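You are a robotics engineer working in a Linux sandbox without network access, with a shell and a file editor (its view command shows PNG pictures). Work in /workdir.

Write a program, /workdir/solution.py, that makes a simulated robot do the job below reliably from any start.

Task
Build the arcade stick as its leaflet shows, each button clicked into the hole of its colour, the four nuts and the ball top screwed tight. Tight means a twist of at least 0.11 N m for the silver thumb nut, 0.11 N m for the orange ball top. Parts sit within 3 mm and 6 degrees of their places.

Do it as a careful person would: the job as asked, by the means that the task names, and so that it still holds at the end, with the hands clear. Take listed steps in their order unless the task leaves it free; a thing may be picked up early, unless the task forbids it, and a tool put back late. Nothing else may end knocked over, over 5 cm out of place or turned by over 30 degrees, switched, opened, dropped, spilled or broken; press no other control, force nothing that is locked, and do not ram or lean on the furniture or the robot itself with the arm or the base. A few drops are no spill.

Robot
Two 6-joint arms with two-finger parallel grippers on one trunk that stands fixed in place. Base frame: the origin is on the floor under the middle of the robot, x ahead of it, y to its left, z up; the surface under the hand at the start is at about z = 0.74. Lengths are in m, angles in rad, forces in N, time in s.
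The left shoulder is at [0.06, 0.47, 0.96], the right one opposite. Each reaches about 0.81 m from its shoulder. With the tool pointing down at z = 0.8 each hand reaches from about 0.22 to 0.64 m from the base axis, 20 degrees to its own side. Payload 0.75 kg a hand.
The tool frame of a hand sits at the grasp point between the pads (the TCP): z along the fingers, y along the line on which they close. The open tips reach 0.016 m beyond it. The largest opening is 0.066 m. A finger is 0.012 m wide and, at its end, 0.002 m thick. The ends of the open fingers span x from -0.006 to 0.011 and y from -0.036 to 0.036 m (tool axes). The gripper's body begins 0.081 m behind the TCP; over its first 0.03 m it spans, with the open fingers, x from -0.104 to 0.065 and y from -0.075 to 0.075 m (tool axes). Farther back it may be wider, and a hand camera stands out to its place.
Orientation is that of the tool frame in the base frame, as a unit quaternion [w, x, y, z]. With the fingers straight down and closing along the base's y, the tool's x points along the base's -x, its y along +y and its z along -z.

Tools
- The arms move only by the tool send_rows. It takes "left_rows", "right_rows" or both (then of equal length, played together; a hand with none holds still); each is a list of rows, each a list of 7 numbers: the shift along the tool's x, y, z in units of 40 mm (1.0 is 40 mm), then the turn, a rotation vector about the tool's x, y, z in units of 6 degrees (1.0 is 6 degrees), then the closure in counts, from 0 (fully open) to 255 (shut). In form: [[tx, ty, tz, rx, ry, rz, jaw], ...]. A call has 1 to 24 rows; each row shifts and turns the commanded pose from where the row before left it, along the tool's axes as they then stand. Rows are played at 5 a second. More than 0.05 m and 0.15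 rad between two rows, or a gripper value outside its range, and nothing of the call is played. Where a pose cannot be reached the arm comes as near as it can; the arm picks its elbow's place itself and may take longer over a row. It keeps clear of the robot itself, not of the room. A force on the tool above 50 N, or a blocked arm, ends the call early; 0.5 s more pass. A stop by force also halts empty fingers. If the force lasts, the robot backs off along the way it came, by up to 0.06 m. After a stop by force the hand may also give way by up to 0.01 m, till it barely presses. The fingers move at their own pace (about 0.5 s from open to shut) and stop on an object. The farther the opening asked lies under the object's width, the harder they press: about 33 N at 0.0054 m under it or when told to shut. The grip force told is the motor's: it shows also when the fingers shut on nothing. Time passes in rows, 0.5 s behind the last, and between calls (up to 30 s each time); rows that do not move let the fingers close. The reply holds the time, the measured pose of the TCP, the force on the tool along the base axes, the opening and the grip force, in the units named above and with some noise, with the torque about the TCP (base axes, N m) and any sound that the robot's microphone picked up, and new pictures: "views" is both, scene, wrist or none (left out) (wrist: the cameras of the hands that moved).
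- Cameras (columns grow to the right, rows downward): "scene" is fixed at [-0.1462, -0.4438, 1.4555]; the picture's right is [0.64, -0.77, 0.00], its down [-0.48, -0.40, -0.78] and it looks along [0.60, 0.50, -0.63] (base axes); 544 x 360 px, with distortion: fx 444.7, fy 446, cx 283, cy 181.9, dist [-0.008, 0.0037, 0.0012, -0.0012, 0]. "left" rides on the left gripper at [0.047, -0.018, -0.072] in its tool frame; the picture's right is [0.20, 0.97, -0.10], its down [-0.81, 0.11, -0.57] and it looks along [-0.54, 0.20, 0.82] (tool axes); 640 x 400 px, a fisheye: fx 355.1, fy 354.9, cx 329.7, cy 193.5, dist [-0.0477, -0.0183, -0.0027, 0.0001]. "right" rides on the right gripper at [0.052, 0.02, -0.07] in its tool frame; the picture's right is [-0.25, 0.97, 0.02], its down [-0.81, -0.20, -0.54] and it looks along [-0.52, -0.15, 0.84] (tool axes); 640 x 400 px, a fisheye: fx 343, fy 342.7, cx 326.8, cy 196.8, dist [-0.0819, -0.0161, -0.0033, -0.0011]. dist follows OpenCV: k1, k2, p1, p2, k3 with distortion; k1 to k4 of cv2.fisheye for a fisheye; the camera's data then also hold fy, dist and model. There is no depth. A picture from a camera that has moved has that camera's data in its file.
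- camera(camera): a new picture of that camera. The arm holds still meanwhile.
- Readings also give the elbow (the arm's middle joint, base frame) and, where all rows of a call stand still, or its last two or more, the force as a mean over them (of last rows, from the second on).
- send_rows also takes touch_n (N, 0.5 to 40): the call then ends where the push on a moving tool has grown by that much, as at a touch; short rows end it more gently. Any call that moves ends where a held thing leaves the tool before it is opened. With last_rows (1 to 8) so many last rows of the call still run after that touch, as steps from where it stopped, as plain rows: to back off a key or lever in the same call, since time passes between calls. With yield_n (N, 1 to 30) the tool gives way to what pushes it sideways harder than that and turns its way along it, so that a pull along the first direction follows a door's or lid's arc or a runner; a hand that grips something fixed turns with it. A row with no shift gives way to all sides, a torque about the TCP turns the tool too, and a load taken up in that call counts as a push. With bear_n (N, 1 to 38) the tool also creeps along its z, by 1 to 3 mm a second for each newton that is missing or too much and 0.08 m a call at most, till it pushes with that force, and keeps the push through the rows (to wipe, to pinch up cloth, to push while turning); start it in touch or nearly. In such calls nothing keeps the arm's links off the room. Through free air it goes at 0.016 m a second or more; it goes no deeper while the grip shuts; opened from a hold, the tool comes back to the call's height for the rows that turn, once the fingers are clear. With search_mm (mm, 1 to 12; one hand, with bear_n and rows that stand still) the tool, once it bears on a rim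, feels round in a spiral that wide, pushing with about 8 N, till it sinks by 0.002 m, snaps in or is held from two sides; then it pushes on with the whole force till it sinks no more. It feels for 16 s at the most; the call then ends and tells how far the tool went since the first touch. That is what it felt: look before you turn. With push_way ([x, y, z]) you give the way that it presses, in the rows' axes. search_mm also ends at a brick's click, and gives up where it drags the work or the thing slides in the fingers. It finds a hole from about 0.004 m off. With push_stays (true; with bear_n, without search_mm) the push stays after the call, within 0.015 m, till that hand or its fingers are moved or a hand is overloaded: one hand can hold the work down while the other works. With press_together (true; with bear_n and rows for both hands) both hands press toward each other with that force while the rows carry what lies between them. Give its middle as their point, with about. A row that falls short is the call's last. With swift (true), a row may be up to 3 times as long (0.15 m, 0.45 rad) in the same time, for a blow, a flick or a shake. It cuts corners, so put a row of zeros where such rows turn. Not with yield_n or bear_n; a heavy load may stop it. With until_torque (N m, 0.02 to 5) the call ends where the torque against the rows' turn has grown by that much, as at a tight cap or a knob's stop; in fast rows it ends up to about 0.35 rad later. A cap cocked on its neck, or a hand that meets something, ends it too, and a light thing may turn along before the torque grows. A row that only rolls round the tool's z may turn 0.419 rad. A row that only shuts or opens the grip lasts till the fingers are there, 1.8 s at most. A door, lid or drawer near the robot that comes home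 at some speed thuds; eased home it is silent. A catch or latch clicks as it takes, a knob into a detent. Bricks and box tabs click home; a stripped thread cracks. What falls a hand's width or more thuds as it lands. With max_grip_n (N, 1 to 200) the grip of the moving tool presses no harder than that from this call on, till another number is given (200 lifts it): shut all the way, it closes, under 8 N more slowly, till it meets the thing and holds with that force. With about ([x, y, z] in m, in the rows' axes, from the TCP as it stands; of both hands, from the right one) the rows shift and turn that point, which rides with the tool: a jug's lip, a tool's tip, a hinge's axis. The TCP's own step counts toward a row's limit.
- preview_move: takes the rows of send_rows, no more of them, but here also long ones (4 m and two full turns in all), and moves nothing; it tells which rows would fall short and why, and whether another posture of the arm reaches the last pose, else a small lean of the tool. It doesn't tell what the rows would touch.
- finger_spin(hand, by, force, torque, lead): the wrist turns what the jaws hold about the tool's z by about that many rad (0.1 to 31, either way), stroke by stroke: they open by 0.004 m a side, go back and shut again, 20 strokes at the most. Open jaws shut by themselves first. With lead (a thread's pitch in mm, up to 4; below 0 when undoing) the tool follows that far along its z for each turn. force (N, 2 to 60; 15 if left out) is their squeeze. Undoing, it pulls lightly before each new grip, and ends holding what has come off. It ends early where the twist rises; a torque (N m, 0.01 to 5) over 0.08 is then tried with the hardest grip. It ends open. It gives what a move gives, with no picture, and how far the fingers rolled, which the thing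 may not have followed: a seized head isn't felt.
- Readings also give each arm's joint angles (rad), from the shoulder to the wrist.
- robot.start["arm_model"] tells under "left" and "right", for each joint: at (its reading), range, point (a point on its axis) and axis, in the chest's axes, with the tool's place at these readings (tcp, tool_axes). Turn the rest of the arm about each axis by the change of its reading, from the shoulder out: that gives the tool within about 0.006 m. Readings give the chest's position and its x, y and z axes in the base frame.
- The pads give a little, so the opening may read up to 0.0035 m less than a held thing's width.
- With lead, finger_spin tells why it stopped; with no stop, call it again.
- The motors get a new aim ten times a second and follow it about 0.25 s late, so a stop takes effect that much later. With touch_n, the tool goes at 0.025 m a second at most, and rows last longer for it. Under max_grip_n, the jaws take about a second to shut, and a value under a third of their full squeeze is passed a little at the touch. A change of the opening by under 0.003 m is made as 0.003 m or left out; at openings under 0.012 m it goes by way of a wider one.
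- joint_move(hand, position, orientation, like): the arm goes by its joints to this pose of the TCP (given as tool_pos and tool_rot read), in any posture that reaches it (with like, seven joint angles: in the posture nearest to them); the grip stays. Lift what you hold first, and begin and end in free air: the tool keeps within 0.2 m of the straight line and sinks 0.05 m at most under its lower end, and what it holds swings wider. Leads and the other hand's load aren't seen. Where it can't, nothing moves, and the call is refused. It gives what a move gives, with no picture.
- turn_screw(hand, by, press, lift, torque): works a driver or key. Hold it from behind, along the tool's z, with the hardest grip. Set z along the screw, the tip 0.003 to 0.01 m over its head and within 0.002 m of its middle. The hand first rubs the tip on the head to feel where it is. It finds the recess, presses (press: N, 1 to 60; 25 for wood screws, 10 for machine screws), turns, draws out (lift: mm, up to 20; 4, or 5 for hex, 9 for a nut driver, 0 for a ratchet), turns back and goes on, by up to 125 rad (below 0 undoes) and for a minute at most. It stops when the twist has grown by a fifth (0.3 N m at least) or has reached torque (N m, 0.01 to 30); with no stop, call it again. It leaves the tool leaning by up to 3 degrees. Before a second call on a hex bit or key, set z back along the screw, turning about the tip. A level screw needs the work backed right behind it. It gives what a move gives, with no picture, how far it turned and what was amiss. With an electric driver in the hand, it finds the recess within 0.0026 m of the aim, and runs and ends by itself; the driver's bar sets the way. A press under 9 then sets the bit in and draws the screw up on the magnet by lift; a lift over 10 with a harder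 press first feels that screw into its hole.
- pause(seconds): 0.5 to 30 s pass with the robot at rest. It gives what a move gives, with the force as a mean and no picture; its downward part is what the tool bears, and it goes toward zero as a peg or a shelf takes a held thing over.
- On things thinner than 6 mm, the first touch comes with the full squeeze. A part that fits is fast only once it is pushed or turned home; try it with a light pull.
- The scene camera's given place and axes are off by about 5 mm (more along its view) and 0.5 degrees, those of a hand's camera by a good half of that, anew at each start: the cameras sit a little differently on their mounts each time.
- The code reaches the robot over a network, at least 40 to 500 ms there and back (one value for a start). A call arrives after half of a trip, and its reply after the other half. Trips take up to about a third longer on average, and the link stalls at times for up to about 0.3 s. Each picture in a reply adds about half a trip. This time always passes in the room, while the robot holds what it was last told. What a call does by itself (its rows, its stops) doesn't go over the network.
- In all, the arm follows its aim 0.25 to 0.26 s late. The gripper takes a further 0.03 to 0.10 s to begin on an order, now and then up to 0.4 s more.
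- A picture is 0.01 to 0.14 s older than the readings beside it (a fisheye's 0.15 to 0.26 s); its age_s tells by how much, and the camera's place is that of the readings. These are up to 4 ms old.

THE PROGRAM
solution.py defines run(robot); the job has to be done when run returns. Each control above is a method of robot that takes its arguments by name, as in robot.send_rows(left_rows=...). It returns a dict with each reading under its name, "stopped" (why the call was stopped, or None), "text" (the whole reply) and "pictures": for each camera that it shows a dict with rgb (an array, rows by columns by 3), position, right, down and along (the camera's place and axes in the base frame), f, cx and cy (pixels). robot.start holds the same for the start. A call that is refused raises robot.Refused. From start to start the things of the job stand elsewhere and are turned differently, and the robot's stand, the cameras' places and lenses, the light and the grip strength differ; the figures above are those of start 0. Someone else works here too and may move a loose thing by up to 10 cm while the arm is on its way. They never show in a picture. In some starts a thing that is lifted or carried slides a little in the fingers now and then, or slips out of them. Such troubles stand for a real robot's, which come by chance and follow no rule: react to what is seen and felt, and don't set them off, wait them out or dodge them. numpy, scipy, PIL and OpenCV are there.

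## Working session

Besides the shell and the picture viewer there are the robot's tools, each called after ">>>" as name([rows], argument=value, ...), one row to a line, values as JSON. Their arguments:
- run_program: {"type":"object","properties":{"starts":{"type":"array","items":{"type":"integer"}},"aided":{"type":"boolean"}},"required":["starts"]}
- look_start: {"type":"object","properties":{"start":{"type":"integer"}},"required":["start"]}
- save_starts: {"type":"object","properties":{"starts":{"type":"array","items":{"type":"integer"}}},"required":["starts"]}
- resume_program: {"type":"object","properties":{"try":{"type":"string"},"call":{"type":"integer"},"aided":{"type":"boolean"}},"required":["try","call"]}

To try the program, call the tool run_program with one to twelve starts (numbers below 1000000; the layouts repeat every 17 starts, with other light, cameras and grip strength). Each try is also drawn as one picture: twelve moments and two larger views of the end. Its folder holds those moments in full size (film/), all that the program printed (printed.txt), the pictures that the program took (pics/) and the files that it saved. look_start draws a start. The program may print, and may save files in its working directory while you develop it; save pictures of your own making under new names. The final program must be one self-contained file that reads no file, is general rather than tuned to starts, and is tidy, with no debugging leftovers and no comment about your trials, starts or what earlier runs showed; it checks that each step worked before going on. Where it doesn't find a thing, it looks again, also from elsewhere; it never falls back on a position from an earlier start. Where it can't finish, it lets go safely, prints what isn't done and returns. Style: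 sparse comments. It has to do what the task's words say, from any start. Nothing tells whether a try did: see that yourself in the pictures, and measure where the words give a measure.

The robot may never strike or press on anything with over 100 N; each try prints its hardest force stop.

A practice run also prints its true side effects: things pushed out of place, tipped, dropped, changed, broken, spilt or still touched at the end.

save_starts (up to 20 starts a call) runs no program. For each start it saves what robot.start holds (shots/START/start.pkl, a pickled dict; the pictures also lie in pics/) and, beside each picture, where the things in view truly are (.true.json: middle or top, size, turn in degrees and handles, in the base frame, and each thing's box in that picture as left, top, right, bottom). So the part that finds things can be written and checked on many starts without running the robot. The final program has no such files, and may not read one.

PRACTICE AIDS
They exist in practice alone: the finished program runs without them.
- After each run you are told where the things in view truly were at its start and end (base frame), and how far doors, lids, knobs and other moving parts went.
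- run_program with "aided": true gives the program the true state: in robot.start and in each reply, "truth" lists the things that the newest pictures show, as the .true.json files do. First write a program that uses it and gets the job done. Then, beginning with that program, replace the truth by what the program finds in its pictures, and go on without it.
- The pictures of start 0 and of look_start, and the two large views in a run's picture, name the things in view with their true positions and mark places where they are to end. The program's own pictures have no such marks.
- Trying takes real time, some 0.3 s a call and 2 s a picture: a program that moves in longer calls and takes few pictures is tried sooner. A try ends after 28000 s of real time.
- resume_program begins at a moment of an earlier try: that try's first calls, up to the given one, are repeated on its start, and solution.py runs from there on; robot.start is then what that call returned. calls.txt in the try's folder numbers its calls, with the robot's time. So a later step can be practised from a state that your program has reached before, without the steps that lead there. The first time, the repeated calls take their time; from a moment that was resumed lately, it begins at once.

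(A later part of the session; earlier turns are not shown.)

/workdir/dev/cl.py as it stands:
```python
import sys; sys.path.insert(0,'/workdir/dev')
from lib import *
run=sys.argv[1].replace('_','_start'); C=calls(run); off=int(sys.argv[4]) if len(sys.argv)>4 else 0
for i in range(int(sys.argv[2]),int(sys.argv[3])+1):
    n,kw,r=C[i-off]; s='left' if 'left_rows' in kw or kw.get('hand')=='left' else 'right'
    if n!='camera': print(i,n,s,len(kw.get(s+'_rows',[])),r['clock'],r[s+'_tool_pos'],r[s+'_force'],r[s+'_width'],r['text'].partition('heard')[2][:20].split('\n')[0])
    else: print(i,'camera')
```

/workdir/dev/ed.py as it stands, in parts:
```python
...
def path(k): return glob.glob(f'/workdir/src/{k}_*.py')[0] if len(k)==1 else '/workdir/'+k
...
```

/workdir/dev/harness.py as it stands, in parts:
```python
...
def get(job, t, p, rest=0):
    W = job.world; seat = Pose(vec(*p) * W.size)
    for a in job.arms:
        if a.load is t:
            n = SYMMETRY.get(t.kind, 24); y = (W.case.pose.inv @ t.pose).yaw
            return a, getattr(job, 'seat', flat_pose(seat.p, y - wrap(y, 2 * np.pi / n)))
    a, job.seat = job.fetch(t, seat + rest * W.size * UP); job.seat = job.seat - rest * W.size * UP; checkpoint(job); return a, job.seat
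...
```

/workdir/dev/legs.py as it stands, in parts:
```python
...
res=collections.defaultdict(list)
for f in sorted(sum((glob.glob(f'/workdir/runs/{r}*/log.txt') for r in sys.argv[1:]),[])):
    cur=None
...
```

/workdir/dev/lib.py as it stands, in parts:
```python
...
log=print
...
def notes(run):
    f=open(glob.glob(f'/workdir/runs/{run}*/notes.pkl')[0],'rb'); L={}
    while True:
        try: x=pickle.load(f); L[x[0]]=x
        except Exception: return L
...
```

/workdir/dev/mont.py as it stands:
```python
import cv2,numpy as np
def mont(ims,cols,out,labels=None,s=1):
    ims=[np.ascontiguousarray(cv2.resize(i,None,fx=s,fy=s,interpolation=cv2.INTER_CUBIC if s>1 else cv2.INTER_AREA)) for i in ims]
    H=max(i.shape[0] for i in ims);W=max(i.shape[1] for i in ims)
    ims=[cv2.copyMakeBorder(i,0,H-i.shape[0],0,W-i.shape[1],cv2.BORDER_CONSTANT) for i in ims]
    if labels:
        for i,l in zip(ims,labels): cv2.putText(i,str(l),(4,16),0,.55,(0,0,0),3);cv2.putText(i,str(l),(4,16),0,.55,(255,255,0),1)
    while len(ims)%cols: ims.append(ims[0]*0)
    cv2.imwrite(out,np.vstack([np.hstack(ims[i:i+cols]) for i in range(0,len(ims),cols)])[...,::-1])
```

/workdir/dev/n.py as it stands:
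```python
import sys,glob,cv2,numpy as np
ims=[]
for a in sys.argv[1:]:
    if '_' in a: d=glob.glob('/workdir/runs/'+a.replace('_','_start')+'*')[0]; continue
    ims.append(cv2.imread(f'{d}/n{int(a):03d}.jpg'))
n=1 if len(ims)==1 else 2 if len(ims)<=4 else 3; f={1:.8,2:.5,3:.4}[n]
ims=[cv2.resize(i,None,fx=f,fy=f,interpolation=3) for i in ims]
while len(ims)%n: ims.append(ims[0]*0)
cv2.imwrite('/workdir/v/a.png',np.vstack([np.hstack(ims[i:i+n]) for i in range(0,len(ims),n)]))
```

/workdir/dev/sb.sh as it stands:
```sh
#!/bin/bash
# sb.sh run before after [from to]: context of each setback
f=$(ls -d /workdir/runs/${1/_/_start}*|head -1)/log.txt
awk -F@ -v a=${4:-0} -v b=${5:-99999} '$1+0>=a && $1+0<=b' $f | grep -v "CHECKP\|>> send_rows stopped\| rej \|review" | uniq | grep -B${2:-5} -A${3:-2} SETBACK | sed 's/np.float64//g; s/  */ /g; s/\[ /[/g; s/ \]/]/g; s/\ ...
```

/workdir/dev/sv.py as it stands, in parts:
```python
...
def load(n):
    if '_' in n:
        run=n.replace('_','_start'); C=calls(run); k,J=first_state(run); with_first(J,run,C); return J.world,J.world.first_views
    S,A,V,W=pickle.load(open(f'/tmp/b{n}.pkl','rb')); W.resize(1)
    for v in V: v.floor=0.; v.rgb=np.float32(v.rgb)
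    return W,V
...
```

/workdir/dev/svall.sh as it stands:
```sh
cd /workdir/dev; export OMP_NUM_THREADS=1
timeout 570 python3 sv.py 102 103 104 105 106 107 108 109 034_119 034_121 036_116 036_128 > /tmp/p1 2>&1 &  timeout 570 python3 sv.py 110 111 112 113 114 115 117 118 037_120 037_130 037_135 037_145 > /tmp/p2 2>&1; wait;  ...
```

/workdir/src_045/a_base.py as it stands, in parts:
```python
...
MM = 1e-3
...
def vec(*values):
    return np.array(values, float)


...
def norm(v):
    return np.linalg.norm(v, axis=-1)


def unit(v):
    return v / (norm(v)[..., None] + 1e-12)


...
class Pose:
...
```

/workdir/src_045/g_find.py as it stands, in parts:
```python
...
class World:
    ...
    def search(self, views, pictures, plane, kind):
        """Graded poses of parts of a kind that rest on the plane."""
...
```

```bash
cd /workdir && sed -n '/^class World/,$p' src/g_find.py
```

```text
class World:
    """What the pictures have shown: the things, their common size and where the mat is bare."""

    def __init__(self):
        self.scale, self.shapes, self.things = 1.0, {}, []
        self.resize(0.965)
        self.case = Thing("case", flat_pose(BENCH_MIDDLE + 0.04 * EX, -np.pi / 2), self.shapes)
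        self.panel = Thing("panel", flat_pose(BENCH_MIDDLE + vec(0.02, 0.2, 0.014)), self.shapes)
        self.ground = grid(*BENCH_HALF, GROUND_PITCH) + BENCH_MIDDLE * vec(1, 1, 0)
        self.bare = self.seen = self.level = self.backdrop = None
        self.misses, self.first_views, self.first_places = [], [], []

    @property
    def size(self):
        return self.scale * MM

    @property
    def face(self):
        """What shows of the work from above."""
        return self.case if self.panel.seat is None else self.panel

    @property
    def deck(self):
        return self.face.pose.p[2] + (FLOOR if self.face is self.case else PLATE) * self.size

    def resize(self, factor):
        self.scale *= factor
        self.shapes.update(part_shapes(self.scale))

    def of_kind(self, kind):
        return [thing for thing in self.things if thing.kind == kind]

    def missing(self, kind):
        return PARTS[kind] - len(self.of_kind(kind))

    def clear_view(self, view, thing=None):
        """The view without what other things hide."""
        point = None if thing is None else thing.middle
        others = [other for other in self.things if other is not thing]
        if point is not None:
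            line = point + unit(view.pose.p - point) * np.arange(0.01, 0.2, 0.005)[:, None]
            others = [other for other in others if other.seat is None and any(
                ((outside(line, solid) < thing.shape.radius) & (line[:, 2] < solid[:, 2].max() + 0.01)).any()
                and outside(point, solid) > 0 for solid in other.solids)]
        return view.without([solid for other in others for solid in other.solids])

    def note_ground(self, view):
        plane = self.ground + UP * (self.level + 3 * MM)
        rgb, free = self.clear_view(view).sample(plane)
        weight = free / norm(view.pose.p - plane) ** 2
        self.bare += weight * likeness("mat", rgb)
        self.seen += weight

    def open_ground(self, besides):
        """How far each place on the mat lies from its edge, from fixtures and from things."""
        free = np.uint8(self.bare > 0.78 * self.seen)
        for thing in self.things:
            near = norm((self.ground - thing.middle)[..., :2]) < thing.shape.radius + 0.03
            if thing is not besides:
                free[near] &= outside(self.ground[near], np.vstack(thing.solids)) > 4 * MM * (thing is self.case)
        return cv2.distanceTransform(free, cv2.DIST_L2, 5) * GROUND_PITCH

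    def bare_spots(self, thing, arms):
        """Poses in which to put a thing down within reach of these arms, each with a cost for being cramped."""
        groups = resting_poses(thing.kind, thing.shape, UP * self.level)
        poses = groups[0][::2] + [pose for group in groups[1:] for pose in group[::2] if thing.toppled]
        far = sum((np.maximum(norm((self.ground - arm.shoulder)[..., :2]) - 0.5, 0) / 0.1) ** 2 for arm in arms)
        far += norm(self.ground - thing.middle * FLAT)
        ground, spots = self.open_ground(thing), []
        for pose in poses:
            footprint = outside(grid(0.066, 0.066, GROUND_PITCH), pose(np.vstack(thing.shape.solids))) < 0
            spare = cv2.erode(ground, np.uint8(footprint))
            cramped = np.where(spare > 5 * MM, 12 * np.exp(-spare / 0.005), np.inf)
            cost = far + cramped
            for _ in range(max(12 // len(poses), 4)):
                if np.isfinite(cost.min()):
                    cell = np.unravel_index(cost.argmin(), cost.shape)
                    cost[norm(self.ground - self.ground[cell]) < 0.04] = np.inf
                    spots.append((pose + self.ground[cell], cramped[cell]))
        return spots

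    def find_big(self, views, thing, span):
        swing = 48 * DEG if thing is self.case else np.pi
        fit = max((spot(view, thing, span, swing) for view in views), key=merit)
        if merit(fit) > 0.5:
            thing.pose = flat_pose(fit.pose.p, fit.pose.yaw)
        return merit(fit) > 0.5

    def calibrate(self, views, rough=False):
        sightings = []
        for view, thing in itertools.product(views, (self.case, self.panel)):
            fit = (spot(view, thing, 0.04, 8 * DEG) if rough
                   else Fit([view], thing.shape, thing.pose, [5 * MM] * 3 + [0.02] * 3, (10, 6, 3, 2)))
            if fit.support > 0.6 and fit.share > 0.25:
                sightings.append((thing, fit.marks[0]))
        self.resize(adjust(sightings))
        self.level = self.case.pose.p[2] - FEET * self.size
        for view in views:
            view.arm.settle(view)

    def take_stock(self, views):
        if not (self.find_big(views, self.case, 0.22) and self.find_big(views, self.panel, 0.25)):
            return False
        self.things = [self.case, self.panel]
        for rough in (True, False, False):
            self.calibrate(views, rough)
        self.find_backdrop(views)
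        self.find_loose(views)
        self.first_views, self.first_places = views, [(thing.kind, thing.middle) for thing in self.things]
        # The washer lies across two blocks, which fingers that close from the sides would catch with it.
        self.misses = [Pose(thing.pose.p, self.backdrop.R @ turn(UP * yaw)) for thing in self.of_kind("washer")
                       for yaw in (-0.5, 0.5)]
        return True

    def find_loose(self, views, lost=None, fallen=()):
        """Adds the missing parts that rest on the bench; fallen holds graded poses elsewhere for the lost kind."""
        plane = grid(*BENCH_HALF, 2 * MM) + vec(*BENCH_MIDDLE[:2], self.level)
        for _ in range(2):
            clear, kinds = [self.clear_view(view) for view in views], list(filter(self.missing, PARTS))
            pictures = layers(clear, plane) if kinds else None
            for kind in kinds:
                found = self.search(clear, pictures, plane, kind) + list(fallen) * (kind == lost)
                for grade, pose in sorted(found, key=first, reverse=True):
                    thing = Thing(kind, pose, self.shapes)
                    if grade > 0.45 and self.missing(kind) and self.vacant(thing.foot, kind):
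                        self.things.append(thing)
                        thing.merit = grade  # DEV
                    elif grade > 0.45: log('   rej', kind, round(grade, 2), (pose.p / MM).round())  # DEV
        self.bare, self.seen = np.zeros((2,) + self.ground.shape[:2])
        for view in views:
            self.note_ground(view)

    def review(self, views, kind, seats):
        """Finds everything loose anew; a part of the given kind may also have fallen onto the work or into a seat."""
        face, hidden = self.face, self.hidden_by()
        uncovered = [view.without(hidden, 0) for view in views]
        for thing in dict.fromkeys((face, self.panel)):
            rough = max((spot(view, thing, 0.12, 32 * DEG) for view in uncovered), key=merit)
            if merit(rough) < 0.4 and thing is not face:
                rough = max((spot(view, thing, 0.3, np.pi) for view in uncovered), key=merit)
            fit = max((Fit(best_views(uncovered, pose.p, 0.09, 5), thing.shape, pose, [4 * MM] * 3 + [0.02] * 3)
                       for pose in (thing.pose, rough.pose)), key=lambda fit: fit.support)
            log('review', thing.kind, merit(rough), fit.support, (fit.pose.p - thing.pose.p) / MM)  # DEV
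            if fit.support > 0.45:
                thing.pose = fit.pose
        self.put_work(flat_pose(face.pose.p, face.pose.yaw))
        self.things = [thing for thing in self.things if thing.kind not in PARTS or thing.seat is not None]
        self.find_loose(views, kind, self.search_work(views, kind, seats) if kind in PARTS else ())

    def search_work(self, views, kind, seats):
        """Graded poses of a part that has fallen onto the work or into one of these seats."""
        if kind == "sleeve" and seats and self.sleeved(views):
            return [(2, self.case.pose @ seats[0])]
        views, shape = [view.without(self.hidden_by(), 2, self.deck - MM) for view in views], self.shapes[kind]
        plane = self.face.pose(grid(122, 77, 2) * self.size) * FLAT + UP * self.deck
        found = self.search(views, layers(views, plane), plane, kind)
        for seat in seats * (kind != "sleeve"):
            pose = self.case.pose @ seat
            place = pose.p * FLAT + UP * self.deck
            rgb = mosaic(views, place + ring(4 * MM, 0)[None])
            if kind not in BUTTONS or np.mean(likeness(kind, rgb) * (rgb.max(-1) > 95)) > 0.5:
                fit = Fit(best_views(views, place, 0.02, 4), shape, pose, [0.5 * MM, 0.5 * MM, 4 * MM] + [0.01] * 3)
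                found.append((1.2 * fit.support * (norm(fit.pose.p - pose.p - 2 * MM * UP) < 5.5 * MM), fit.pose))
                if kind in BUTTONS:
                    found.append(self.fit_resting(views, kind, place, True))
        log('   fallen?', kind, [(round(g, 2), (p.p / MM).round().tolist(), round(p.tilt / DEG)) for g, p in found if g > 0.3])  # DEV
        return found

    def sleeved(self, views):
        """Whether the lever's bright shaft shows dark right down to the panel."""
        shaft = self.panel.pose(box(SEAT[:1], SEAT[1:], range(2, 12)) * self.size)
        log('   sleeved', likeness("sleeve", mosaic(views, shaft[None])).mean(), mosaic(views, shaft[None]).mean((0, 1)))  # DEV
        return likeness("sleeve", mosaic(views, shaft[None])).mean() > 0.6

    def search(self, views, pictures, plane, kind):
        """Graded poses of parts of a kind that rest on the plane."""
        shape, pitch = self.shapes[kind], norm(plane[0, 1] - plane[0, 0])
        score = np.max([blobs(likeness(kind, pictures[height]), shape.radius / pitch, shape.span / pitch)
                        for height in ((33,) if kind == "lever" else (1, 12))], axis=0)
        score = score * np.where(self.on_bench(plane), 1, 0.2)
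        peaks = (score == ndimage.maximum_filter(score, int(shape.radius / pitch) * 2 + 1)) & (score > 0.03)
        places = [place for place in plane[peaks][np.argsort(-score[peaks])] if self.vacant(place, kind)]
        found = []
        for place in places[:self.missing(kind) + 16]:
            if sum(grade > 0.8 for grade, _ in found) < self.missing(kind):
                grade, pose = self.fit_resting(views, kind, place)
                found.append((grade - 0.5 * self.lookalike(kind, pose) if grade > 0.45 else 0, pose))
        return found

    def lookalike(self, kind, pose):
        """How well something that lay there from the start, and was not such a part, passes for one."""
        shape, middle = self.shapes[kind], pose(self.shapes[kind].middle)
        views = best_views(self.first_views, middle, min(shape.radius, 0.02), 4)
        if not views or any(other == kind and norm(place - middle) < 0.025 for other, place in self.first_places):
            return 0
        fit = Fit(views, shape, pose, RESTING_SLACK, (6, 4, 2))
        return merit(fit) * self.resemblance(views, kind, fit.pose)

    def find_backdrop(self, views):
        """The leaflet stands behind the middle of the mat's far edge."""
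        plane = self.ground + UP * self.level
        mat = ndimage.binary_opening(likeness("mat", mosaic(views, plane)) > 0.7, iterations=5)
        mat &= (abs(self.case.pose.inv(plane)[..., :2]) < (0.42, 0.26)).all(-1)
        angle = cv2.minAreaRect(np.float32(plane[mat][:, :2] / MM))[2] * DEG
        away = turn(UP * wrap(angle, np.pi / 2))
        depth, across, _ = (plane[mat] @ away).T
        self.backdrop = Pose(away @ vec(depth.max() + 25 * MM, (across.min() + across.max()) / 2, self.level), away)

    def on_bench(self, points):
        depth, across, _ = np.moveaxis(-self.backdrop.inv(points) / self.size, -1, 0)
        ahead = points[..., 0] > PEDESTAL_EDGE[0] - 0.02
        return ahead & (depth > 0) & (depth < BENCH_DEPTH) & (abs(across) < BENCH_END)

    def floor_under(self, thing):
        floors = vec(self.level - MAT * self.size, self.level, self.deck)
        return floors[floors < thing.foot[2] + 4 * MM].max(initial=floors[0])

    def vacant(self, place, kind):
        room = min(0.6 * self.shapes[kind].radius, 8 * MM)
        solids = [solid for thing in self.things[1:] if thing.seat is None for solid in thing.solids]
        solids.append(self.case.pose(box((-125, 125), (-80, 80), (FLOOR,)) * self.size))
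        return all(outside(place, solid) > room or solid[:, 2].max() < place[2] + 2 * MM for solid in solids)

    def fit_resting(self, views, kind, place, cocked=False):
        shape = self.shapes[kind]
        views = best_views(views, place + UP * 12 * MM, min(shape.radius, 0.02), 4)
        pitch = max(shape.radius / 10, 1.8 * MM)
        levels = (-MAT, 0, MAT) if kind in ("board", "washer") else (-MAT, -MAT / 2, 0)
        levels = [z for z in levels if z >= 0 or place[2] < self.level + MM]
        shifts = np.vstack([grid(6 * pitch, 6 * pitch, pitch).reshape(-1, 3) + UP * z * self.size for z in levels])
        found, cocked = [(0, None)], cocked or kind == "lever"
        for poses in resting_poses(kind, shape, place, cocked) if views else ():
            for pose in scan(views, shape, poses, shifts, 0.8 * pitch)[:2]:
                fit = (Fit(views, shape, pose, COCKED_SLACK, (10, 6, 4, 2)) if cocked and pose.tilt
                       else Fit(views, shape, pose, RESTING_SLACK, (6, 4, 2)))
                found.append((merit(fit) * self.resemblance(views, kind, fit.pose), fit.pose))
            if max(map(first, found)) > 0.8:
                break
        return max(found, key=first)

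    def refind(self, view, thing):
        """Takes a loose thing's place from a close picture; another height or posture has to fit clearly better."""
        view, shape = self.clear_view(view, thing), thing.shape
        pitch = np.clip(shape.radius / 10, 1.2 * MM, 2 * MM)

        def fitted(pose, sinking):
            rocking = 0.1 if pose.tilt > 0.5 else 0.005
            return Fit([view], shape, pose, [3 * MM, 3 * MM, sinking, rocking, rocking, 0.1], (8, 5, 3, 2))

        shifts = grid(8 * MM, 8 * MM, pitch).reshape(-1, 3)
        fit = fitted(scan([view], shape, [thing.pose], shifts, 0.8 * pitch)[0], 0.5 * MM)
        rivals = [fitted(fit.pose, 3 * MM)]
        if thing.kind in TOPPLED_TILTS and (thing.toppled or merit(fit) < 0.65):
            place = thing.middle * FLAT + UP * max(self.floor_under(thing), self.level)
            grade, pose = self.fit_resting([view], thing.kind, place)
            rivals += [fitted(pose, 0.5 * MM)] if grade > 0.6 else []
        if max(map(merit, rivals)) > merit(fit) + 0.05: log('   rivals', merit(fit), [(round(merit(r), 2), round(float(r.pose(shape.middle)[2] - thing.middle[2]) / MM, 1)) for r in rivals])  # DEV
        fit = max([fit] + [rival for rival in rivals if merit(rival) > merit(fit) + 0.1], key=merit)
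        note('refind', view, thing, fit, merit(fit))  # DEV
        if merit(fit) < 0.4:
            raise Astray(f"the {thing.name} is not where it was")
        before, thing.pose = thing.pose, fit.pose
        if before.axis @ fit.pose.axis < 0.93:
            raise Trouble(f"the {thing.name} lies another way than it seemed")
        spin = (before.inv @ fit.pose).yaw
        thing.pose @= flat_pose(0 * UP, wrap(spin, 2 * np.pi / SYMMETRY.get(thing.kind, 360)) - spin)

    def hidden_by(self, thing=None):
        """What stands out from the work's face, of the seated parts other than this thing."""
        return [np.maximum(solid, (-1, -1, self.deck)) for other in self.things for solid in other.solids
                if other.seat is not None and other not in (thing, self.face) and solid[:, 2].max() > self.deck]

    def follow_work(self, view, load=None):
        """Takes the case's exact place from a picture; a larger shift is believed only where it fits clearly better."""
        face, slack = self.face, vec(2 * MM, 2 * MM, 0.7 * MM, 0.002, 0.002, 0.015)
        height = UP * (self.level + (FEET if face is self.case else FEET + RIM) * self.size)
        view = view.without(self.hidden_by(), 0).without(load.solids if load else [], 3)

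        def fitted(pose, slack, reaches):
            return Fit([view], face.shape, flat_pose(pose.p * FLAT + height, pose.yaw), slack, reaches)

        fit, wider = fitted(face.pose, slack / (5, 5, 1, 1, 1, 3), (4, 3, 2)), fitted(face.pose, slack, (12, 7, 4, 2))
        if max(fit.support, wider.support) < 0.7:
            wider = max(wider, fitted(spot(view, face, 0.025, 8 * DEG).pose, slack, (12, 7, 4, 2)), key=merit)
        fit = wider if wider.support > fit.support + 0.03 else fit
        note('work', view, face, fit)  # DEV
        if fit.support < 0.45:
            raise Astray("the case is not where it was")
        self.put_work(fit.pose)

    def seated(self, view, thing):
        """Whether a picture shows a part down on its seat."""
        if thing is not self.panel:
            self.follow_work(view, thing)
        if thing.kind == "sleeve":
            return self.sleeved([view])
        view = view.without(self.hidden_by(thing))
        if thing.kind == "washer":
            pose = scan([view], thing.shape, [thing.pose], np.arange(12)[:, None] * MM * UP, MM)[0]
            fit = max((Fit([view], thing.shape, start, [0.2 * MM, 0.2 * MM, 3 * MM] + [0.005] * 3, (5, 3, 2))
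                       for start in (thing.pose, pose)), key=merit)
        else:
            fit = Fit([view], thing.shape, thing.pose, [4 * MM] * 3 + [0.04] * 3, (12, 7, 4, 2))
        note('inspect', view, thing, fit)  # DEV
        raised, tipped = (fit.pose.p - thing.pose.p)[2], fit.pose.tilt * thing.shape.radius
        if raised > 3 * MM or tipped > 3.5 * MM or fit.support < 0.33:
            return False
        if thing is self.panel:
            self.put_work(flat_pose(fit.pose.p, fit.pose.yaw))
        return True

    def put_work(self, face_pose):
        self.case.pose = face_pose if self.face is self.case else face_pose @ self.panel.seat.inv
        for thing in self.things:
            if thing.seat is not None:
                thing.pose = self.case.pose @ thing.seat

    def resemblance(self, views, kind, pose):
        """About 1 where the kind's colour fills the outline and does not go on beyond it."""
        shape = self.shapes[kind]
        solid = shape.solids[0]
        inner = pose(solid.mean(0) + (solid - solid.mean(0)) * vec(0.5, 0.7)[:, None, None])
        around = (ring(shape.span, 0) + pose(shape.middle))[None]
        filled = np.concatenate([[0]] + [likeness(kind, rgb)[free] for rgb, free in (v.sample(inner) for v in views)])
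        beyond = np.percentile(likeness(kind, mosaic(views, around)), 85) if kind in ("nut", "white", "sleeve") else 0.3
        return (ramp(filled.mean(), 0, 0.4 if kind in TINTS else 0.15) * (1.2 - 0.4 * ramp(beyond, 0.15, 0.45))
                * (1 if self.on_bench(pose.p) else 0.55))


def balance(arm, views):
    """Scales a camera's colours so that the mat has its usual green."""
    plane = grid(0.15, 0.3, 5 * MM) + BENCH_MIDDLE
    pixels = np.vstack([rgb[free] for rgb, free in (view.sample(plane) for view in views)])
    red, blue, light = tones(pixels)
    factor = MAT_COLOUR / np.median(pixels[(red + blue < -0.25) & (red < -0.08) & (light > -0.9)], axis=0)
    arm.gain = arm.gain * factor
    for view in views:
        view.rgb *= np.float32(factor)
```

```bash
cd /workdir && export OMP_NUM_THREADS=1 && python3 dev/cl.py 049_186 585 599; python3 dev/n.py 049_186 39 40 42 44
```

```text
585 camera
586 send_rows left 6 1158.2 [0.4625, 0.2493, 0.8351] [2.0, -0.4, 2.4] 0.018 
587 send_rows left 4 1159.6 [0.4632, 0.2545, 0.8236] [-9.0, 4.9, 2.0] 0.018 
588 send_rows left 4 1161.0 [0.4642, 0.2537, 0.8241] [-8.0, 4.7, 1.7] 0.018 
589 send_rows left 4 1162.4 [0.4632, 0.2532, 0.8169] [-1.0, 0.0, 1.5] 0.018 
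590 send_rows left 3 1163.6 [0.4635, 0.2529, 0.8166] [-3.5, 3.6, 11.1] 0.018 
591 send_rows left 23 1168.9 [0.4633, 0.2521, 0.8164] [-4.4, 2.8, 8.7] 0.018 
592 send_rows left 5 1170.5 [0.4642, 0.2512, 0.8465] [-0.4, 0.0, -4.1] 0.027 
593 send_rows left 24 1176.0 [0.4607, 0.2557, 0.8517] [8.1, -4.1, -2.5] 0.0331 
594 send_rows left 4 1177.5 [0.4597, 0.2566, 0.822] [0.8, -0.4, 3.3] 0.0331 
595 send_rows left 4 1178.9 [0.4602, 0.2571, 0.8133] [-6.6, 3.4, 2.4] 0.0331 
596 send_rows left 1 1181.5 [0.462, 0.2561, 0.8137] [-1.1, -0.6, 1.2] 0.0 
597 send_rows left 5 1183.1 [0.4627, 0.2554, 0.8467] [1.6, -1.5, -3.2] 0.0 
598 send_rows left 24 1188.6 [0.3599, 0.4461, 0.9731] [6.5, -1.1, 0.4] 0.0 
599 send_rows left 5 1190.2 [0.3496, 0.4672, 0.9733] [4.9, 0.0, -0.3] 0.0 
```

View /workdir/v/a.png

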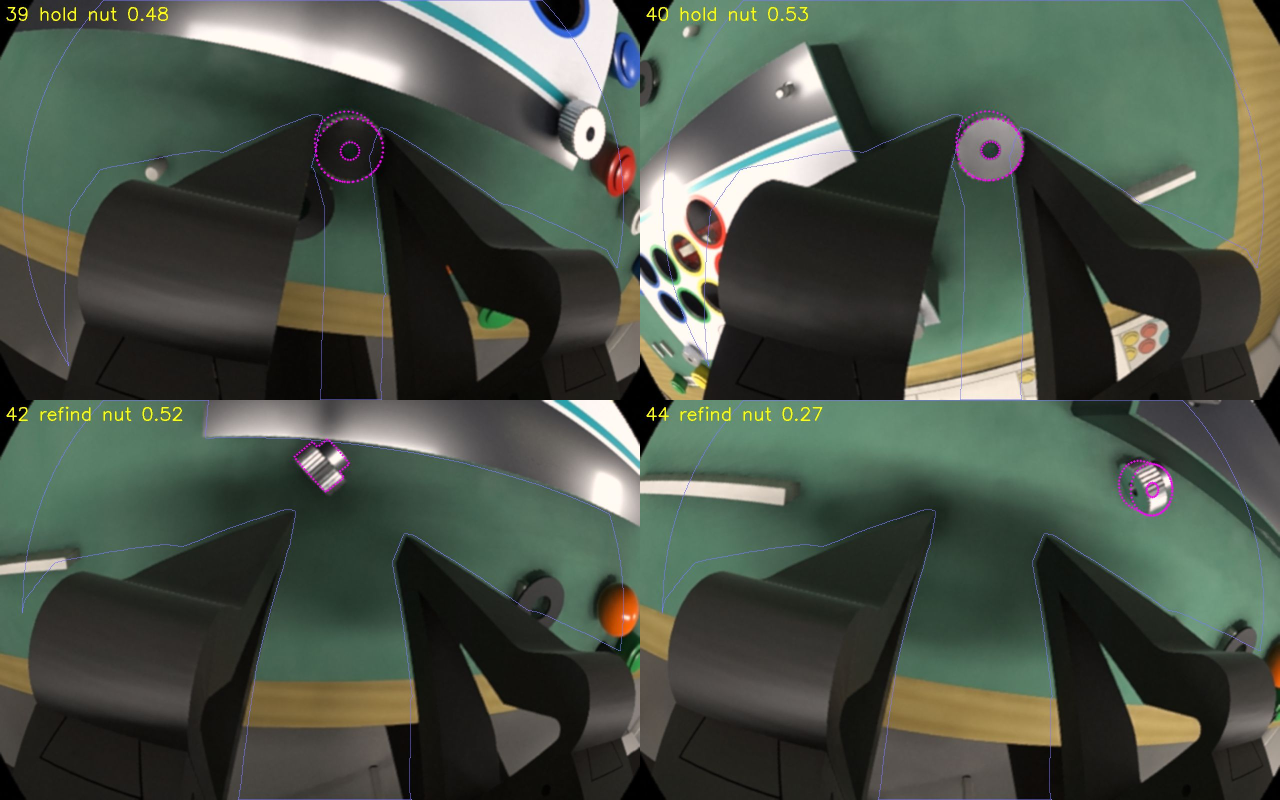

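```bash
cd /workdir && export OMP_NUM_THREADS=1 && cat dev/lib.py | cut -c1-170; sed -n '/^class Fit/,/^def merit/p' src/c_view.py; grep -n "def resting_poses" -A16 src/*.py | cut -d- -f3-
```

```text
import glob,pickle,os,sys,time
DEBUG=True
_d=os.path.dirname(os.path.abspath(__file__))
for _f in sorted(glob.glob(_d+'/../src/[a-y]_*.py')): exec(compile(open(_f).read(),_f,'exec'))
from mont import mont
np.set_printoptions(precision=2,suppress=True,linewidth=200)
def q2R(q): return Rotation.from_quat([q[1],q[2],q[3],q[0]]).as_matrix()
def told(p): return Pose(p['position'],Rotation.from_matrix(np.array([p['right'],p['down'],p['along']]).T).as_matrix())
def draw(v,items,s=2,crop=None):
    im=cv2.resize(v.rgb.clip(0,255).astype(np.uint8),None,fx=s,fy=s,interpolation=cv2.INTER_CUBIC)
    cs,_=cv2.findContours(cv2.resize(v.free,None,fx=s,fy=s,interpolation=0),cv2.RETR_LIST,cv2.CHAIN_APPROX_SIMPLE); cv2.drawContours(im,cs,-1,(120,120,255),1)
    for sh,pose in items:
        X=sh if isinstance(sh,np.ndarray) else sh.edges(pose.inv(v.pose.p))[0]
        for u in (v.project(pose(X))+.5)*s-.5: cv2.circle(im,tuple((u*16).astype(int).tolist()),16,(255,0,255),-1,cv2.LINE_AA,4)
    if crop is not None:
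        c=(v.project(crop[0])*s).astype(int); h=int(crop[1]*s); im=cv2.getRectSubPix(im,(2*h,2*h),(float(c[0]),float(c[1])))
    return im
def survey(run,tags=None):
    S,L=pickle.load(open(glob.glob(f'/workdir/runs/{run}/log.pkl')[0],'rb')); V=[]; A={}
    for h in('right','left'):
        a=A[h]=Linkage(S,h); vs=[]
        for l in L:
            if l['h']==h and l['r']['pictures'] and l['r'][h+'_width']>.06: v=a.view(l['r']['pictures'][h],l['r'][h+'_width']); v.tag=l['tag']; vs.append(v)
        a.find_mount(vs)
        for v in vs: a.settle(v); v.mask_fingers()
        V+=vs
    return S,A,V
def calls(run):
    f=open(glob.glob(f'/workdir/runs/{run}*/calls.pkl')[0],'rb'); L=[]
    while True:
        try: L.append(pickle.load(f))
        except Exception: return L
def pic(p): return dict(p,rgb=cv2.imdecode(p['rgb'],1))
def note(tag,view,thing,fit,*more): print(tag,thing.kind,f'{fit.support:.2f}/{fit.share:.2f}',(fit.pose(thing.shape.middle)-thing.middle)/MM,(turn_of(fit.pose.R@thing.pos
log=print
class Unp(pickle.Unpickler):
    def persistent_load(s,n): return globals()[n]
def state(run,n): return Unp(open(glob.glob(f'/workdir/runs/{run}*/state{n}.pkl')[0],'rb')).load()[2]
def view_at(job,C,i,off=0):
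    n,kw,r=C[i-off]; side=kw['camera']; a=job.arms[side=='right']
    w=[c[2][side+'_width'] for c in C[:i-off+1] if side+'_width' in c[2]][-1]
    v=a.view(pic(r['pictures'][side]),w); v.mask_fingers(); return v
def show(ims,n=2,f='a'):
    ims=list(ims)
    while len(ims)%n: ims.append(ims[0]*0)
    cv2.imwrite(f'/workdir/v/{f}.png',np.vstack([np.hstack(ims[i:i+n]) for i in range(0,len(ims),n)])[...,::-1])
def notes(run):
    f=open(glob.glob(f'/workdir/runs/{run}*/notes.pkl')[0],'rb'); L={}
    while True:
        try: x=pickle.load(f); L[x[0]]=x
        except Exception: return L
def noted(job,C,N,off=0):
    k,i,tag,kind,p0,p1,vp,free=N; v=view_at(job,C,i,off); v.free=np.unpackbits(free).reshape(v.free.shape); return v,kind,Pose(*p0),Pose(*p1)
def aims(C):
    "per call: side, aim, q, wrench"
    A={s:Arm(type('R',(),dict(start=dict(C[0][2],pictures={k:pic(p) for k,p in C[0][2]['pictures'].items()}))),s) for s in('left','right')}; P={}; out={}
    for i,(n,kw,r) in enumerate(C):
        if n=='joint_move': s=kw['hand']; P[s]=Pose(kw['position'],q2R(kw['orientation']))
        elif n=='send_rows':
            s='left' if 'left_rows' in kw else 'right'
            for row in kw[s+'_rows']: P[s]=P[s]@Pose(np.array(row[:3])*.04,turn(np.array(row[3:6])*6*DEG))
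        else: continue
        if 'refused' in r: continue
        a=A[s]; out[i]=(a,a.inverse(P[s]),a.inverse(a.told_tool(r)),np.r_[r[s+'_force'],r[s+'_moment']])
    return out
def tour_views(job,C,end):
    "views of the look-around that ended at call end"
    idx=[i for i in range(end-45,end+1) if C[i][0]=='camera'][-20:]
    return [view_at(job,C,i) for i in idx]
def last_state(run,n):
    job=state(run,max(s for s in(int(f.split('state')[1][:-4]) for f in glob.glob(f'/workdir/runs/{run}*/state*.pkl')) if s<=n)); job.world.resize(1); return job
def first_state(run):
    n=min(int(f.split('state')[1][:-4]) for f in glob.glob(f'/workdir/runs/{run}*/state*.pkl')); job=state(run,n); job.world.resize(1); return n,job
def with_first(job,run,C):
    n,j0=first_state(run); W=job.world
    W.first_views=[view_at(j0,C,i) for i in range(n+1) if C[i][0]=='camera']; W.first_places=[(t.kind,t.middle) for t in j0.world.things]; return job
class Fit:
    """Moves a shape until its edges lie on those of the pictures; slack bounds each shift and turn."""

    def __init__(self, views, shape, pose, slack, reaches=(10, 6, 3, 2), frame=None):
        frame = Pose(pose(shape.middle)) if frame is None else frame
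        pivot, axes = pose.inv(frame.p), frame.R
        # After the pose come the edges' swell and, among several pictures, each one's own small shift.
        prior = 1 / np.r_[slack, 0.15, [(0.6 if len(views) > 1 else 0.001) * MM] * 3 * len(views)] ** 2
        moved = np.zeros(len(prior))
        self.pose, self.support, self.share, self.marks = pose, 0.0, 0.0, []
        for reach in reaches:
            marks = [view.marks(shape, pose, reach) for view in views]
            sure = np.concatenate([[]] + [m.weight for m in marks])
            if len(sure) < 6:
                return
            source = np.repeat(np.eye(len(views)), [len(m.weight) for m in marks], axis=0)
            for _ in range(4):
                error, points, slope = (np.concatenate(x) for x in zip(*(m.residual(pose) for m in marks)))
                J = np.c_[slope @ axes, np.cross(points - pose(pivot), slope) @ axes, np.ones(len(error)),
                          (source[:, :, None] * slope[:, None]).reshape(len(error), -1)]
                error += J[:, 6:] @ moved[6:]
                weight = sure / (1 + (error / (0.3 * reach)) ** 2) * 6 / (1 + len(sure) / 100)
                H = (J.T * weight) @ J + np.diag(prior)
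                step = -np.linalg.solve(H, (J.T * weight) @ error + prior * moved)
                moved += step
                pose = pose.turned(turn(axes @ step[3:6]), pose(pivot)) + axes @ step[:3]
        seen = sum(m.seen for m in marks)
        self.pose, self.marks = pose, marks
        self.support = float((sure * np.exp(-(error + J @ step) ** 2)).sum() / seen)
        self.share = seen / sum(m.total for m in marks)


def scan(views, shape, poses, shifts, width):
    """Each pose at its best shift, the most promising first."""
    scores = [sum(view.agreement(shape, pose, shifts, width) for view in views) for pose in poses]
    ranked = sorted(zip(scores, poses), key=lambda item: -item[0].max())
    return [pose + shifts[score.argmax()] for score, pose in ranked]
src/g_find.py:123:def resting_poses(kind, shape, place, cocked=False):
    """The ways in which a part can rest about a place: standing, on its side, on its head, or cocked."""
    yaws = {"board": range(0, 180, 10), "lever": range(0, 90, 10)}.get(kind, (0,))
    groups = [[turn(UP * yaw * DEG) for yaw in yaws]]
    for tilt in TOPPLED_TILTS.get(kind, ()) + (25, 45, 65) * cocked:
        yaws = range(0, 1 if tilt == 180 else 180 if kind == "sleeve" else 360, 20)
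        groups.append([turn(UP * yaw * DEG) @ turn(EY * tilt * DEG) for yaw in yaws])
    points = np.vstack(shape.solids)
    return [[Pose(place - R @ shape.middle * FLAT - UP * ((points @ R[2]).min() + 5 * MM * (0.2 < R[2, 2] < 0.99)), R)
             for R in turns] for turns in groups]


def best_views(views, point, radius, count):
    rim = (ring(radius, 0, count=12) + point)[None]
    scores = [view.sample(rim)[1].mean() ** 3 / norm(view.pose.p - point) for view in views]
    return [views[i] for rank, i in enumerate(np.argsort(scores)[::-1][:count]) if scores[i] > 0.1 * rank * max(scores)]
```

```bash
cd /workdir && export OMP_NUM_THREADS=1 && cat > dev/sl2.py <<'E'
import sys; sys.path.insert(0,'/workdir/dev')
from lib import *
import glob,re,collections
cnt=collections.Counter()
for d in sorted(glob.glob('/workdir/runs/04[023459]*')):
    L={}; lean=None; k=0
    for l in open(d+'/log.txt'):
        m=re.search(r'LEG \w+ \w+ (-?\d+)',l)
        if m: lean=int(m[1]); k=0
        m=re.search(r'#(\d+) hold (\w+) ([\d.]+)/.* ([\d.]+) ([\d.]+)$',l)
        if m: k+=1; L[int(m[1])]=(float(m[3]),float(m[4]),lean,k)
    f=open(d+'/notes.pkl','rb')
    try:
        while 1:
            n,c,tag,kind,a,b,v,_=pickle.load(f)
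            if tag!='hold' or n not in L: continue
            cnt[kind]+=1
            s,firm,lean,k=L[n]; mid=vec(0,0,{'nut':10,'sleeve':24,'ball':17,'lever':23,'board':8,'washer':1,'panel':0}.get(kind,21))*MM
            p=Pose(*a)(mid); sh=(Pose(*b)(mid)-p)/MM; los=unit(p-v[0])
            if s>.45 and s>firm+.07 and norm(sh)>1.7 and kind!='sleeve': print(d[-12:].replace('start',''),n,kind,'lean',lean,'k',k,'%.2f<%.2f'%(firm,s),'xy %.1f z %.1f los %.1f perp %.1f'%(norm(sh[:2]),sh[2],sh@los,norm(sh-los*(sh@los))))
    except EOFError: pass
print(cnt)
E
python3 dev/sl2.py | sort -k3,3 -s | awk '$3=="nut" || $7==2 || $7>2 || /Counter/'
```

```text
Counter({'nut': 373, 'red': 222, 'yellow': 208, 'green': 192, 'blue': 177, 'board': 131, 'lever': 127, 'white': 116, 'sleeve': 101, 'ball': 101, 'panel': 90, 'washer': 88})
042_164 80 blue lean 8 k 2 0.67<0.76 xy 1.1 z -1.3 los 1.7 perp 0.1
044_154 80 blue lean 8 k 2 0.47<0.57 xy 2.6 z 2.1 los -3.1 perp 1.2
044_173 3 board lean 0 k 2 0.35<0.62 xy 0.1 z -4.7 los 3.9 perp 2.6
042_169 66 green lean 8 k 2 0.64<0.75 xy 1.7 z -1.6 los 2.3 perp 0.4
042_169 70 green lean 40 k 2 0.49<0.59 xy 1.7 z 0.6 los -1.6 perp 0.9
049_188 68 green lean 16 k 2 0.50<0.60 xy 4.6 z 4.2 los -6.2 perp 0.4
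049_188 72 green lean 16 k 4 0.40<0.49 xy 5.1 z 3.3 los -6.0 perp 0.9
040_139 37 nut lean -88 k 1 0.55<0.66 xy 1.3 z -2.7 los 2.9 perp 0.4
040_139 40 nut lean 46 k 1 0.49<0.57 xy 1.2 z -4.4 los 4.6 perp 0.3
040_139 41 nut lean 46 k 2 0.77<0.86 xy 3.6 z 2.0 los -4.0 perp 0.6
040_142 36 nut lean -12 k 1 0.46<0.54 xy 0.7 z 1.9 los -1.9 perp 0.6
040_142 37 nut lean -12 k 2 0.55<0.67 xy 1.9 z -4.0 los 4.4 perp 0.7
042_153 34 nut lean 16 k 2 0.67<0.75 xy 1.3 z -1.3 los 1.8 perp 0.1
042_156 37 nut lean -88 k 1 0.39<0.59 xy 1.8 z -6.1 los 6.0 perp 2.1
042_164 27 nut lean 0 k 2 0.63<0.72 xy 0.6 z -1.8 los 1.7 perp 0.7
042_164 31 nut lean -12 k 1 0.55<0.63 xy 1.0 z -2.8 los 2.9 perp 0.6
042_164 32 nut lean -12 k 2 0.37<0.50 xy 2.1 z 6.0 los -6.4 perp 0.5
043_167 42 nut lean -12 k 2 0.53<0.64 xy 0.6 z 1.6 los -1.7 perp 0.2
044_170 24 nut lean 32 k 1 0.20<0.65 xy 2.3 z 4.0 los -0.2 perp 4.6
044_170 25 nut lean 32 k 2 0.68<0.79 xy 2.4 z -1.1 los 2.6 perp 0.1
044_173 38 nut lean -88 k 2 0.38<0.49 xy 1.9 z -3.1 los 3.6 perp 0.8
045_177 21 nut lean 24 k 1 0.74<0.83 xy 2.0 z -2.0 los 2.7 perp 0.8
045_180 37 nut lean -12 k 2 0.39<0.48 xy 2.1 z 6.4 los -6.7 perp 0.5
045_184 48 nut lean 0 k 1 0.39<0.57 xy 2.3 z -6.4 los 6.6 perp 1.5
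045_185 27 nut lean 16 k 1 0.64<0.74 xy 1.8 z 0.2 los 1.0 perp 1.5
049_186 40 nut lean -12 k 2 0.45<0.53 xy 0.7 z -2.3 los 2.4 perp 0.3
044_170 20 panel lean 8 k 2 0.48<0.90 xy 0.3 z -2.5 los 2.1 perp 1.3
042_164 46 red lean 88 k 2 0.69<0.82 xy 0.8 z -1.7 los 1.8 perp 0.4
044_154 50 red lean 32 k 3 0.72<0.80 xy 0.6 z 2.8 los -2.0 perp 2.1
045_181 46 red lean 88 k 2 0.73<0.86 xy 0.8 z -1.7 los 1.9 perp 0.4
049_198 49 red lean -46 k 2 0.67<0.82 xy 0.4 z -1.7 los 1.8 perp 0.2
042_166 81 washer lean 16 k 2 0.28<0.86 xy 1.2 z -2.3 los 2.4 perp 1.0
045_183 92 washer lean 16 k 3 0.47<0.86 xy 4.0 z -0.3 los 3.0 perp 2.6
042_166 72 white lean 32 k 2 0.62<0.70 xy 1.8 z 0.8 los -1.9 perp 0.0
043_167 71 yellow lean 32 k 2 0.26<0.66 xy 0.4 z -3.8 los 2.1 perp 3.1
```

```bash
cd /workdir && cat > dev/rel.py <<'E'
import glob,re,sys,collections
res=collections.defaultdict(list)
for f in sorted(sum((glob.glob(f'/workdir/runs/{r}*/log.txt') for r in sys.argv[1:]),[])):
    k=None; z=None; rel=None
    for l in open(f):
        m=re.search(r'LEG (\w+) (\w+) (-?\d+) (True|False)',l)
        if m: k=m[1] if m[1] not in('red','green','blue','yellow','white') else 'button'; z=rel=None; lean=int(m[3]); continue
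        m=re.search(r'\d+ +at \[([^]]*)\]',l)
        if m: z=[float(x) for x in m[1].split()]
        if ('STROKES' in l or 'pressed' in l) and z: rel=[z[2],f.split('/')[3].replace('start','')+'@'+l.split('@')[0],lean,'']; res[k].append(rel); z=None
        if 'SETBACK' in l:
            if rel and ('thread' in l or 'hole' in l or 'click' in l): rel[3]='BAD'
            rel=z=None
for k,v in res.items():
    print(k,len(v),sorted(collections.Counter(round(r[0]*2)/2 for r in v).items()),[r[:3] for r in v if r[3]])
E
python3 dev/rel.py 040 042 043 044 045 049; W=120 dev/sb.sh 049_188 12 0 600 1200 | grep -v "fallen\|looked" | head -100
```

```text
nut 177 [(-11.0, 1), (-7.5, 4), (-7.0, 5), (-6.5, 12), (-6.0, 49), (-5.5, 42), (-5.0, 37), (-4.5, 16), (-4.0, 6), (-3.5, 3), (-3.0, 2)] [[-10.99, '042_167@448', 0], [-3.51, '049_186@592', -12]]
button 376 [(-13.5, 2), (-13.0, 3), (-12.5, 7), (-12.0, 13), (-11.5, 17), (-11.0, 21), (-10.5, 44), (-10.0, 48), (-9.5, 54), (-9.0, 51), (-8.5, 28), (-8.0, 34), (-7.5, 17), (-7.0, 16), (-6.5, 10), (-6.0, 5), (-5.5, 4), (-5.0, 2)] [[-11.53, '049_188@983', 8]]
ball 41 [(-5.0, 2), (-4.5, 9), (-4.0, 9), (-3.5, 7), (-3.0, 10), (-2.5, 3), (-2.0, 1)] []
661@1222 pressed 24 [0.8 0.51 0.55] [0.3, -0.2, 23.5] 24
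662@1224 LEG yellow right 16 True [367.91 -311.72 744.12] [516.83 -22.11 780.77] 3.18
664@1228 #53 refind yellow 0.94/1.00 [0.04 -0.95 -0.56] [-0. -0.1 7.5] 0.93
667@1234 gripped yellow 30.4 31.82 [-0.03 2.04 -0.08]
668@1235 rose [0.74 0.65 21.42]
670@1236 #54 hold yellow 0.75/0.78 [-0.19 -0.11 0.24] [-0. -0. -0.3] 0.75 0.8
672@1241 #55 hold yellow 0.56/0.78 [-0.88 -0.4 0.55] [0. 0. -0.4] 0.56 0.37
672@1241 #56 work panel 0.92/0.42 [-0.24 -0. -0.22] [0. -0. -0.]
675@1247 at [0.26 -0.01 4.14] 0
676@1248 at [-0.39 -0.05 -2.24] 0
677@1253 at [-1.25 -0.43 -11.62] 0
678@1254 at [-0.82 -0.86 -13.65] 0
682@1261 SETBACK the yellow button is not in its hole
728@1339 LEG yellow right 135 False [513.3 -22.27 808.68] [395.72 -163.37 757.43] 15.34
731@1357 rivals 0.32 [(0.4, 10.1)]
731@1357 #57 refind yellow 0.32/1.00 [0.71 -2.84 -0.03] [-2.2 -16.9 3.7] 0.32
731@1357 SETBACK the yellow button is not where it was
--
808@1506 at [0.94 0.76 0.1] 38
809@1511 at [1.53 1.62 -1.88] 38
810@1513 at [2.04 2.25 -2.62] 38
811@1518 at [0.96 1.6 -2.19] 38
814@1522 at [1.29 2.06 5.82] 38
815@1523 at [0.87 1.42 -1.87] 38
816@1528 at [3.07 2.68 -3.49] 38
817@1530 at [2.81 2.71 -3.3] 38
818@1535 at [2.18 1.71 -1.65] 38
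821@1538 #64 hold yellow 0.73/0.73 [1.1 1.16 -0.35] [5.1 -4.1 0.3] 0.55 0.73
821@1538 #65 work panel 0.88/0.41 [-0.6 -0.18 -0.32] [0. -0. -0.]
824@1546 at [-16.45 -16.55 1.83] 39
824@1546 SETBACK the yellow button did not get over its place
--
859@1611 at [0.24 -0.2 2.76] 0
862@1615 at [0.65 0.34 3.02] 0
863@1616 at [1.9 1.6 3.13] 0
864@1621 at [2.23 2.13 3.04] 0
867@1624 #72 hold green 0.49/0.77 [-4.45 -2.48 3.3] [-0.7 0. 0.4] 0.4 0.48
867@1624 #73 work panel 0.80/0.36 [0.22 0.38 -0.02] [-0. 0. -0.]
870@1630 at [-1.78 -1.16 6.08] 0
871@1631 at [0.57 0.6 6.48] 0
872@1636 at [2.47 0.98 6.41] 0
875@1640 at [3.25 1.77 6.26] 0
876@1641 at [5.9 2.14 6.26] 0
877@1646 at [4.79 1.88 5.75] 0
878@1647 SETBACK the green button did not go in
--
971@1805 #87 hold blue 0.69/0.76 [1.53 1.91 -0.14] [0. -0. -0.2] 0.68 0.75
973@1808 #88 hold blue 0.76/0.76 [-0.01 0.14 -0.15] [-0. 0. -0.] 0.75 0.76
973@1808 #89 work panel 0.95/0.18 [0.11 -0.08 -0.21] [0. -0. -0.1]
976@1813 at [-1.42 -0.87 2.77] 0
977@1814 at [-0.31 0.17 -2.23] 0
978@1819 at [-0.11 -0.24 -6.01] 0
979@1820 at [-0.09 -0.39 -11.53] 0
983@1827 pressed 12 [0.84 -0.49 1.74] [-3.1, -4, 18.0] 8
984@1829 >> send_rows heard: snap
984@1829 pressed 24 [0.75 -0.83 0.67] [-4.2, -5.5, 25.7] 8
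989@1837 pressed 12 [-2.72 -2.36 -8.25] [-4.8, -6.5, 11.5] 24
990@1839 pressed 24 [-6.41 -6.21 -8.89] [5.3, 3.3, 11.9] 24
991@1841 SETBACK the yellow button did not click
996@1849 pressed 12 [-2.73 -1.66 -8.06] [-2.5, -2.4, 9.2] 24
997@1851 pressed 24 [-5.55 -5.49 -8.68] [-1.6, -1.4, 11.3] 24
998@1853 SETBACK the yellow button did not click
1002@1860 pressed 12 [-2.16 -1.2 -7.92] [-5.9, -7.1, 9.7] 24
1003@1862 pressed 24 [-7.25 -5.81 -9.18] [6.5, 6.4, 13.2] 24
1004@1864 SETBACK the yellow button is not in its hole
```

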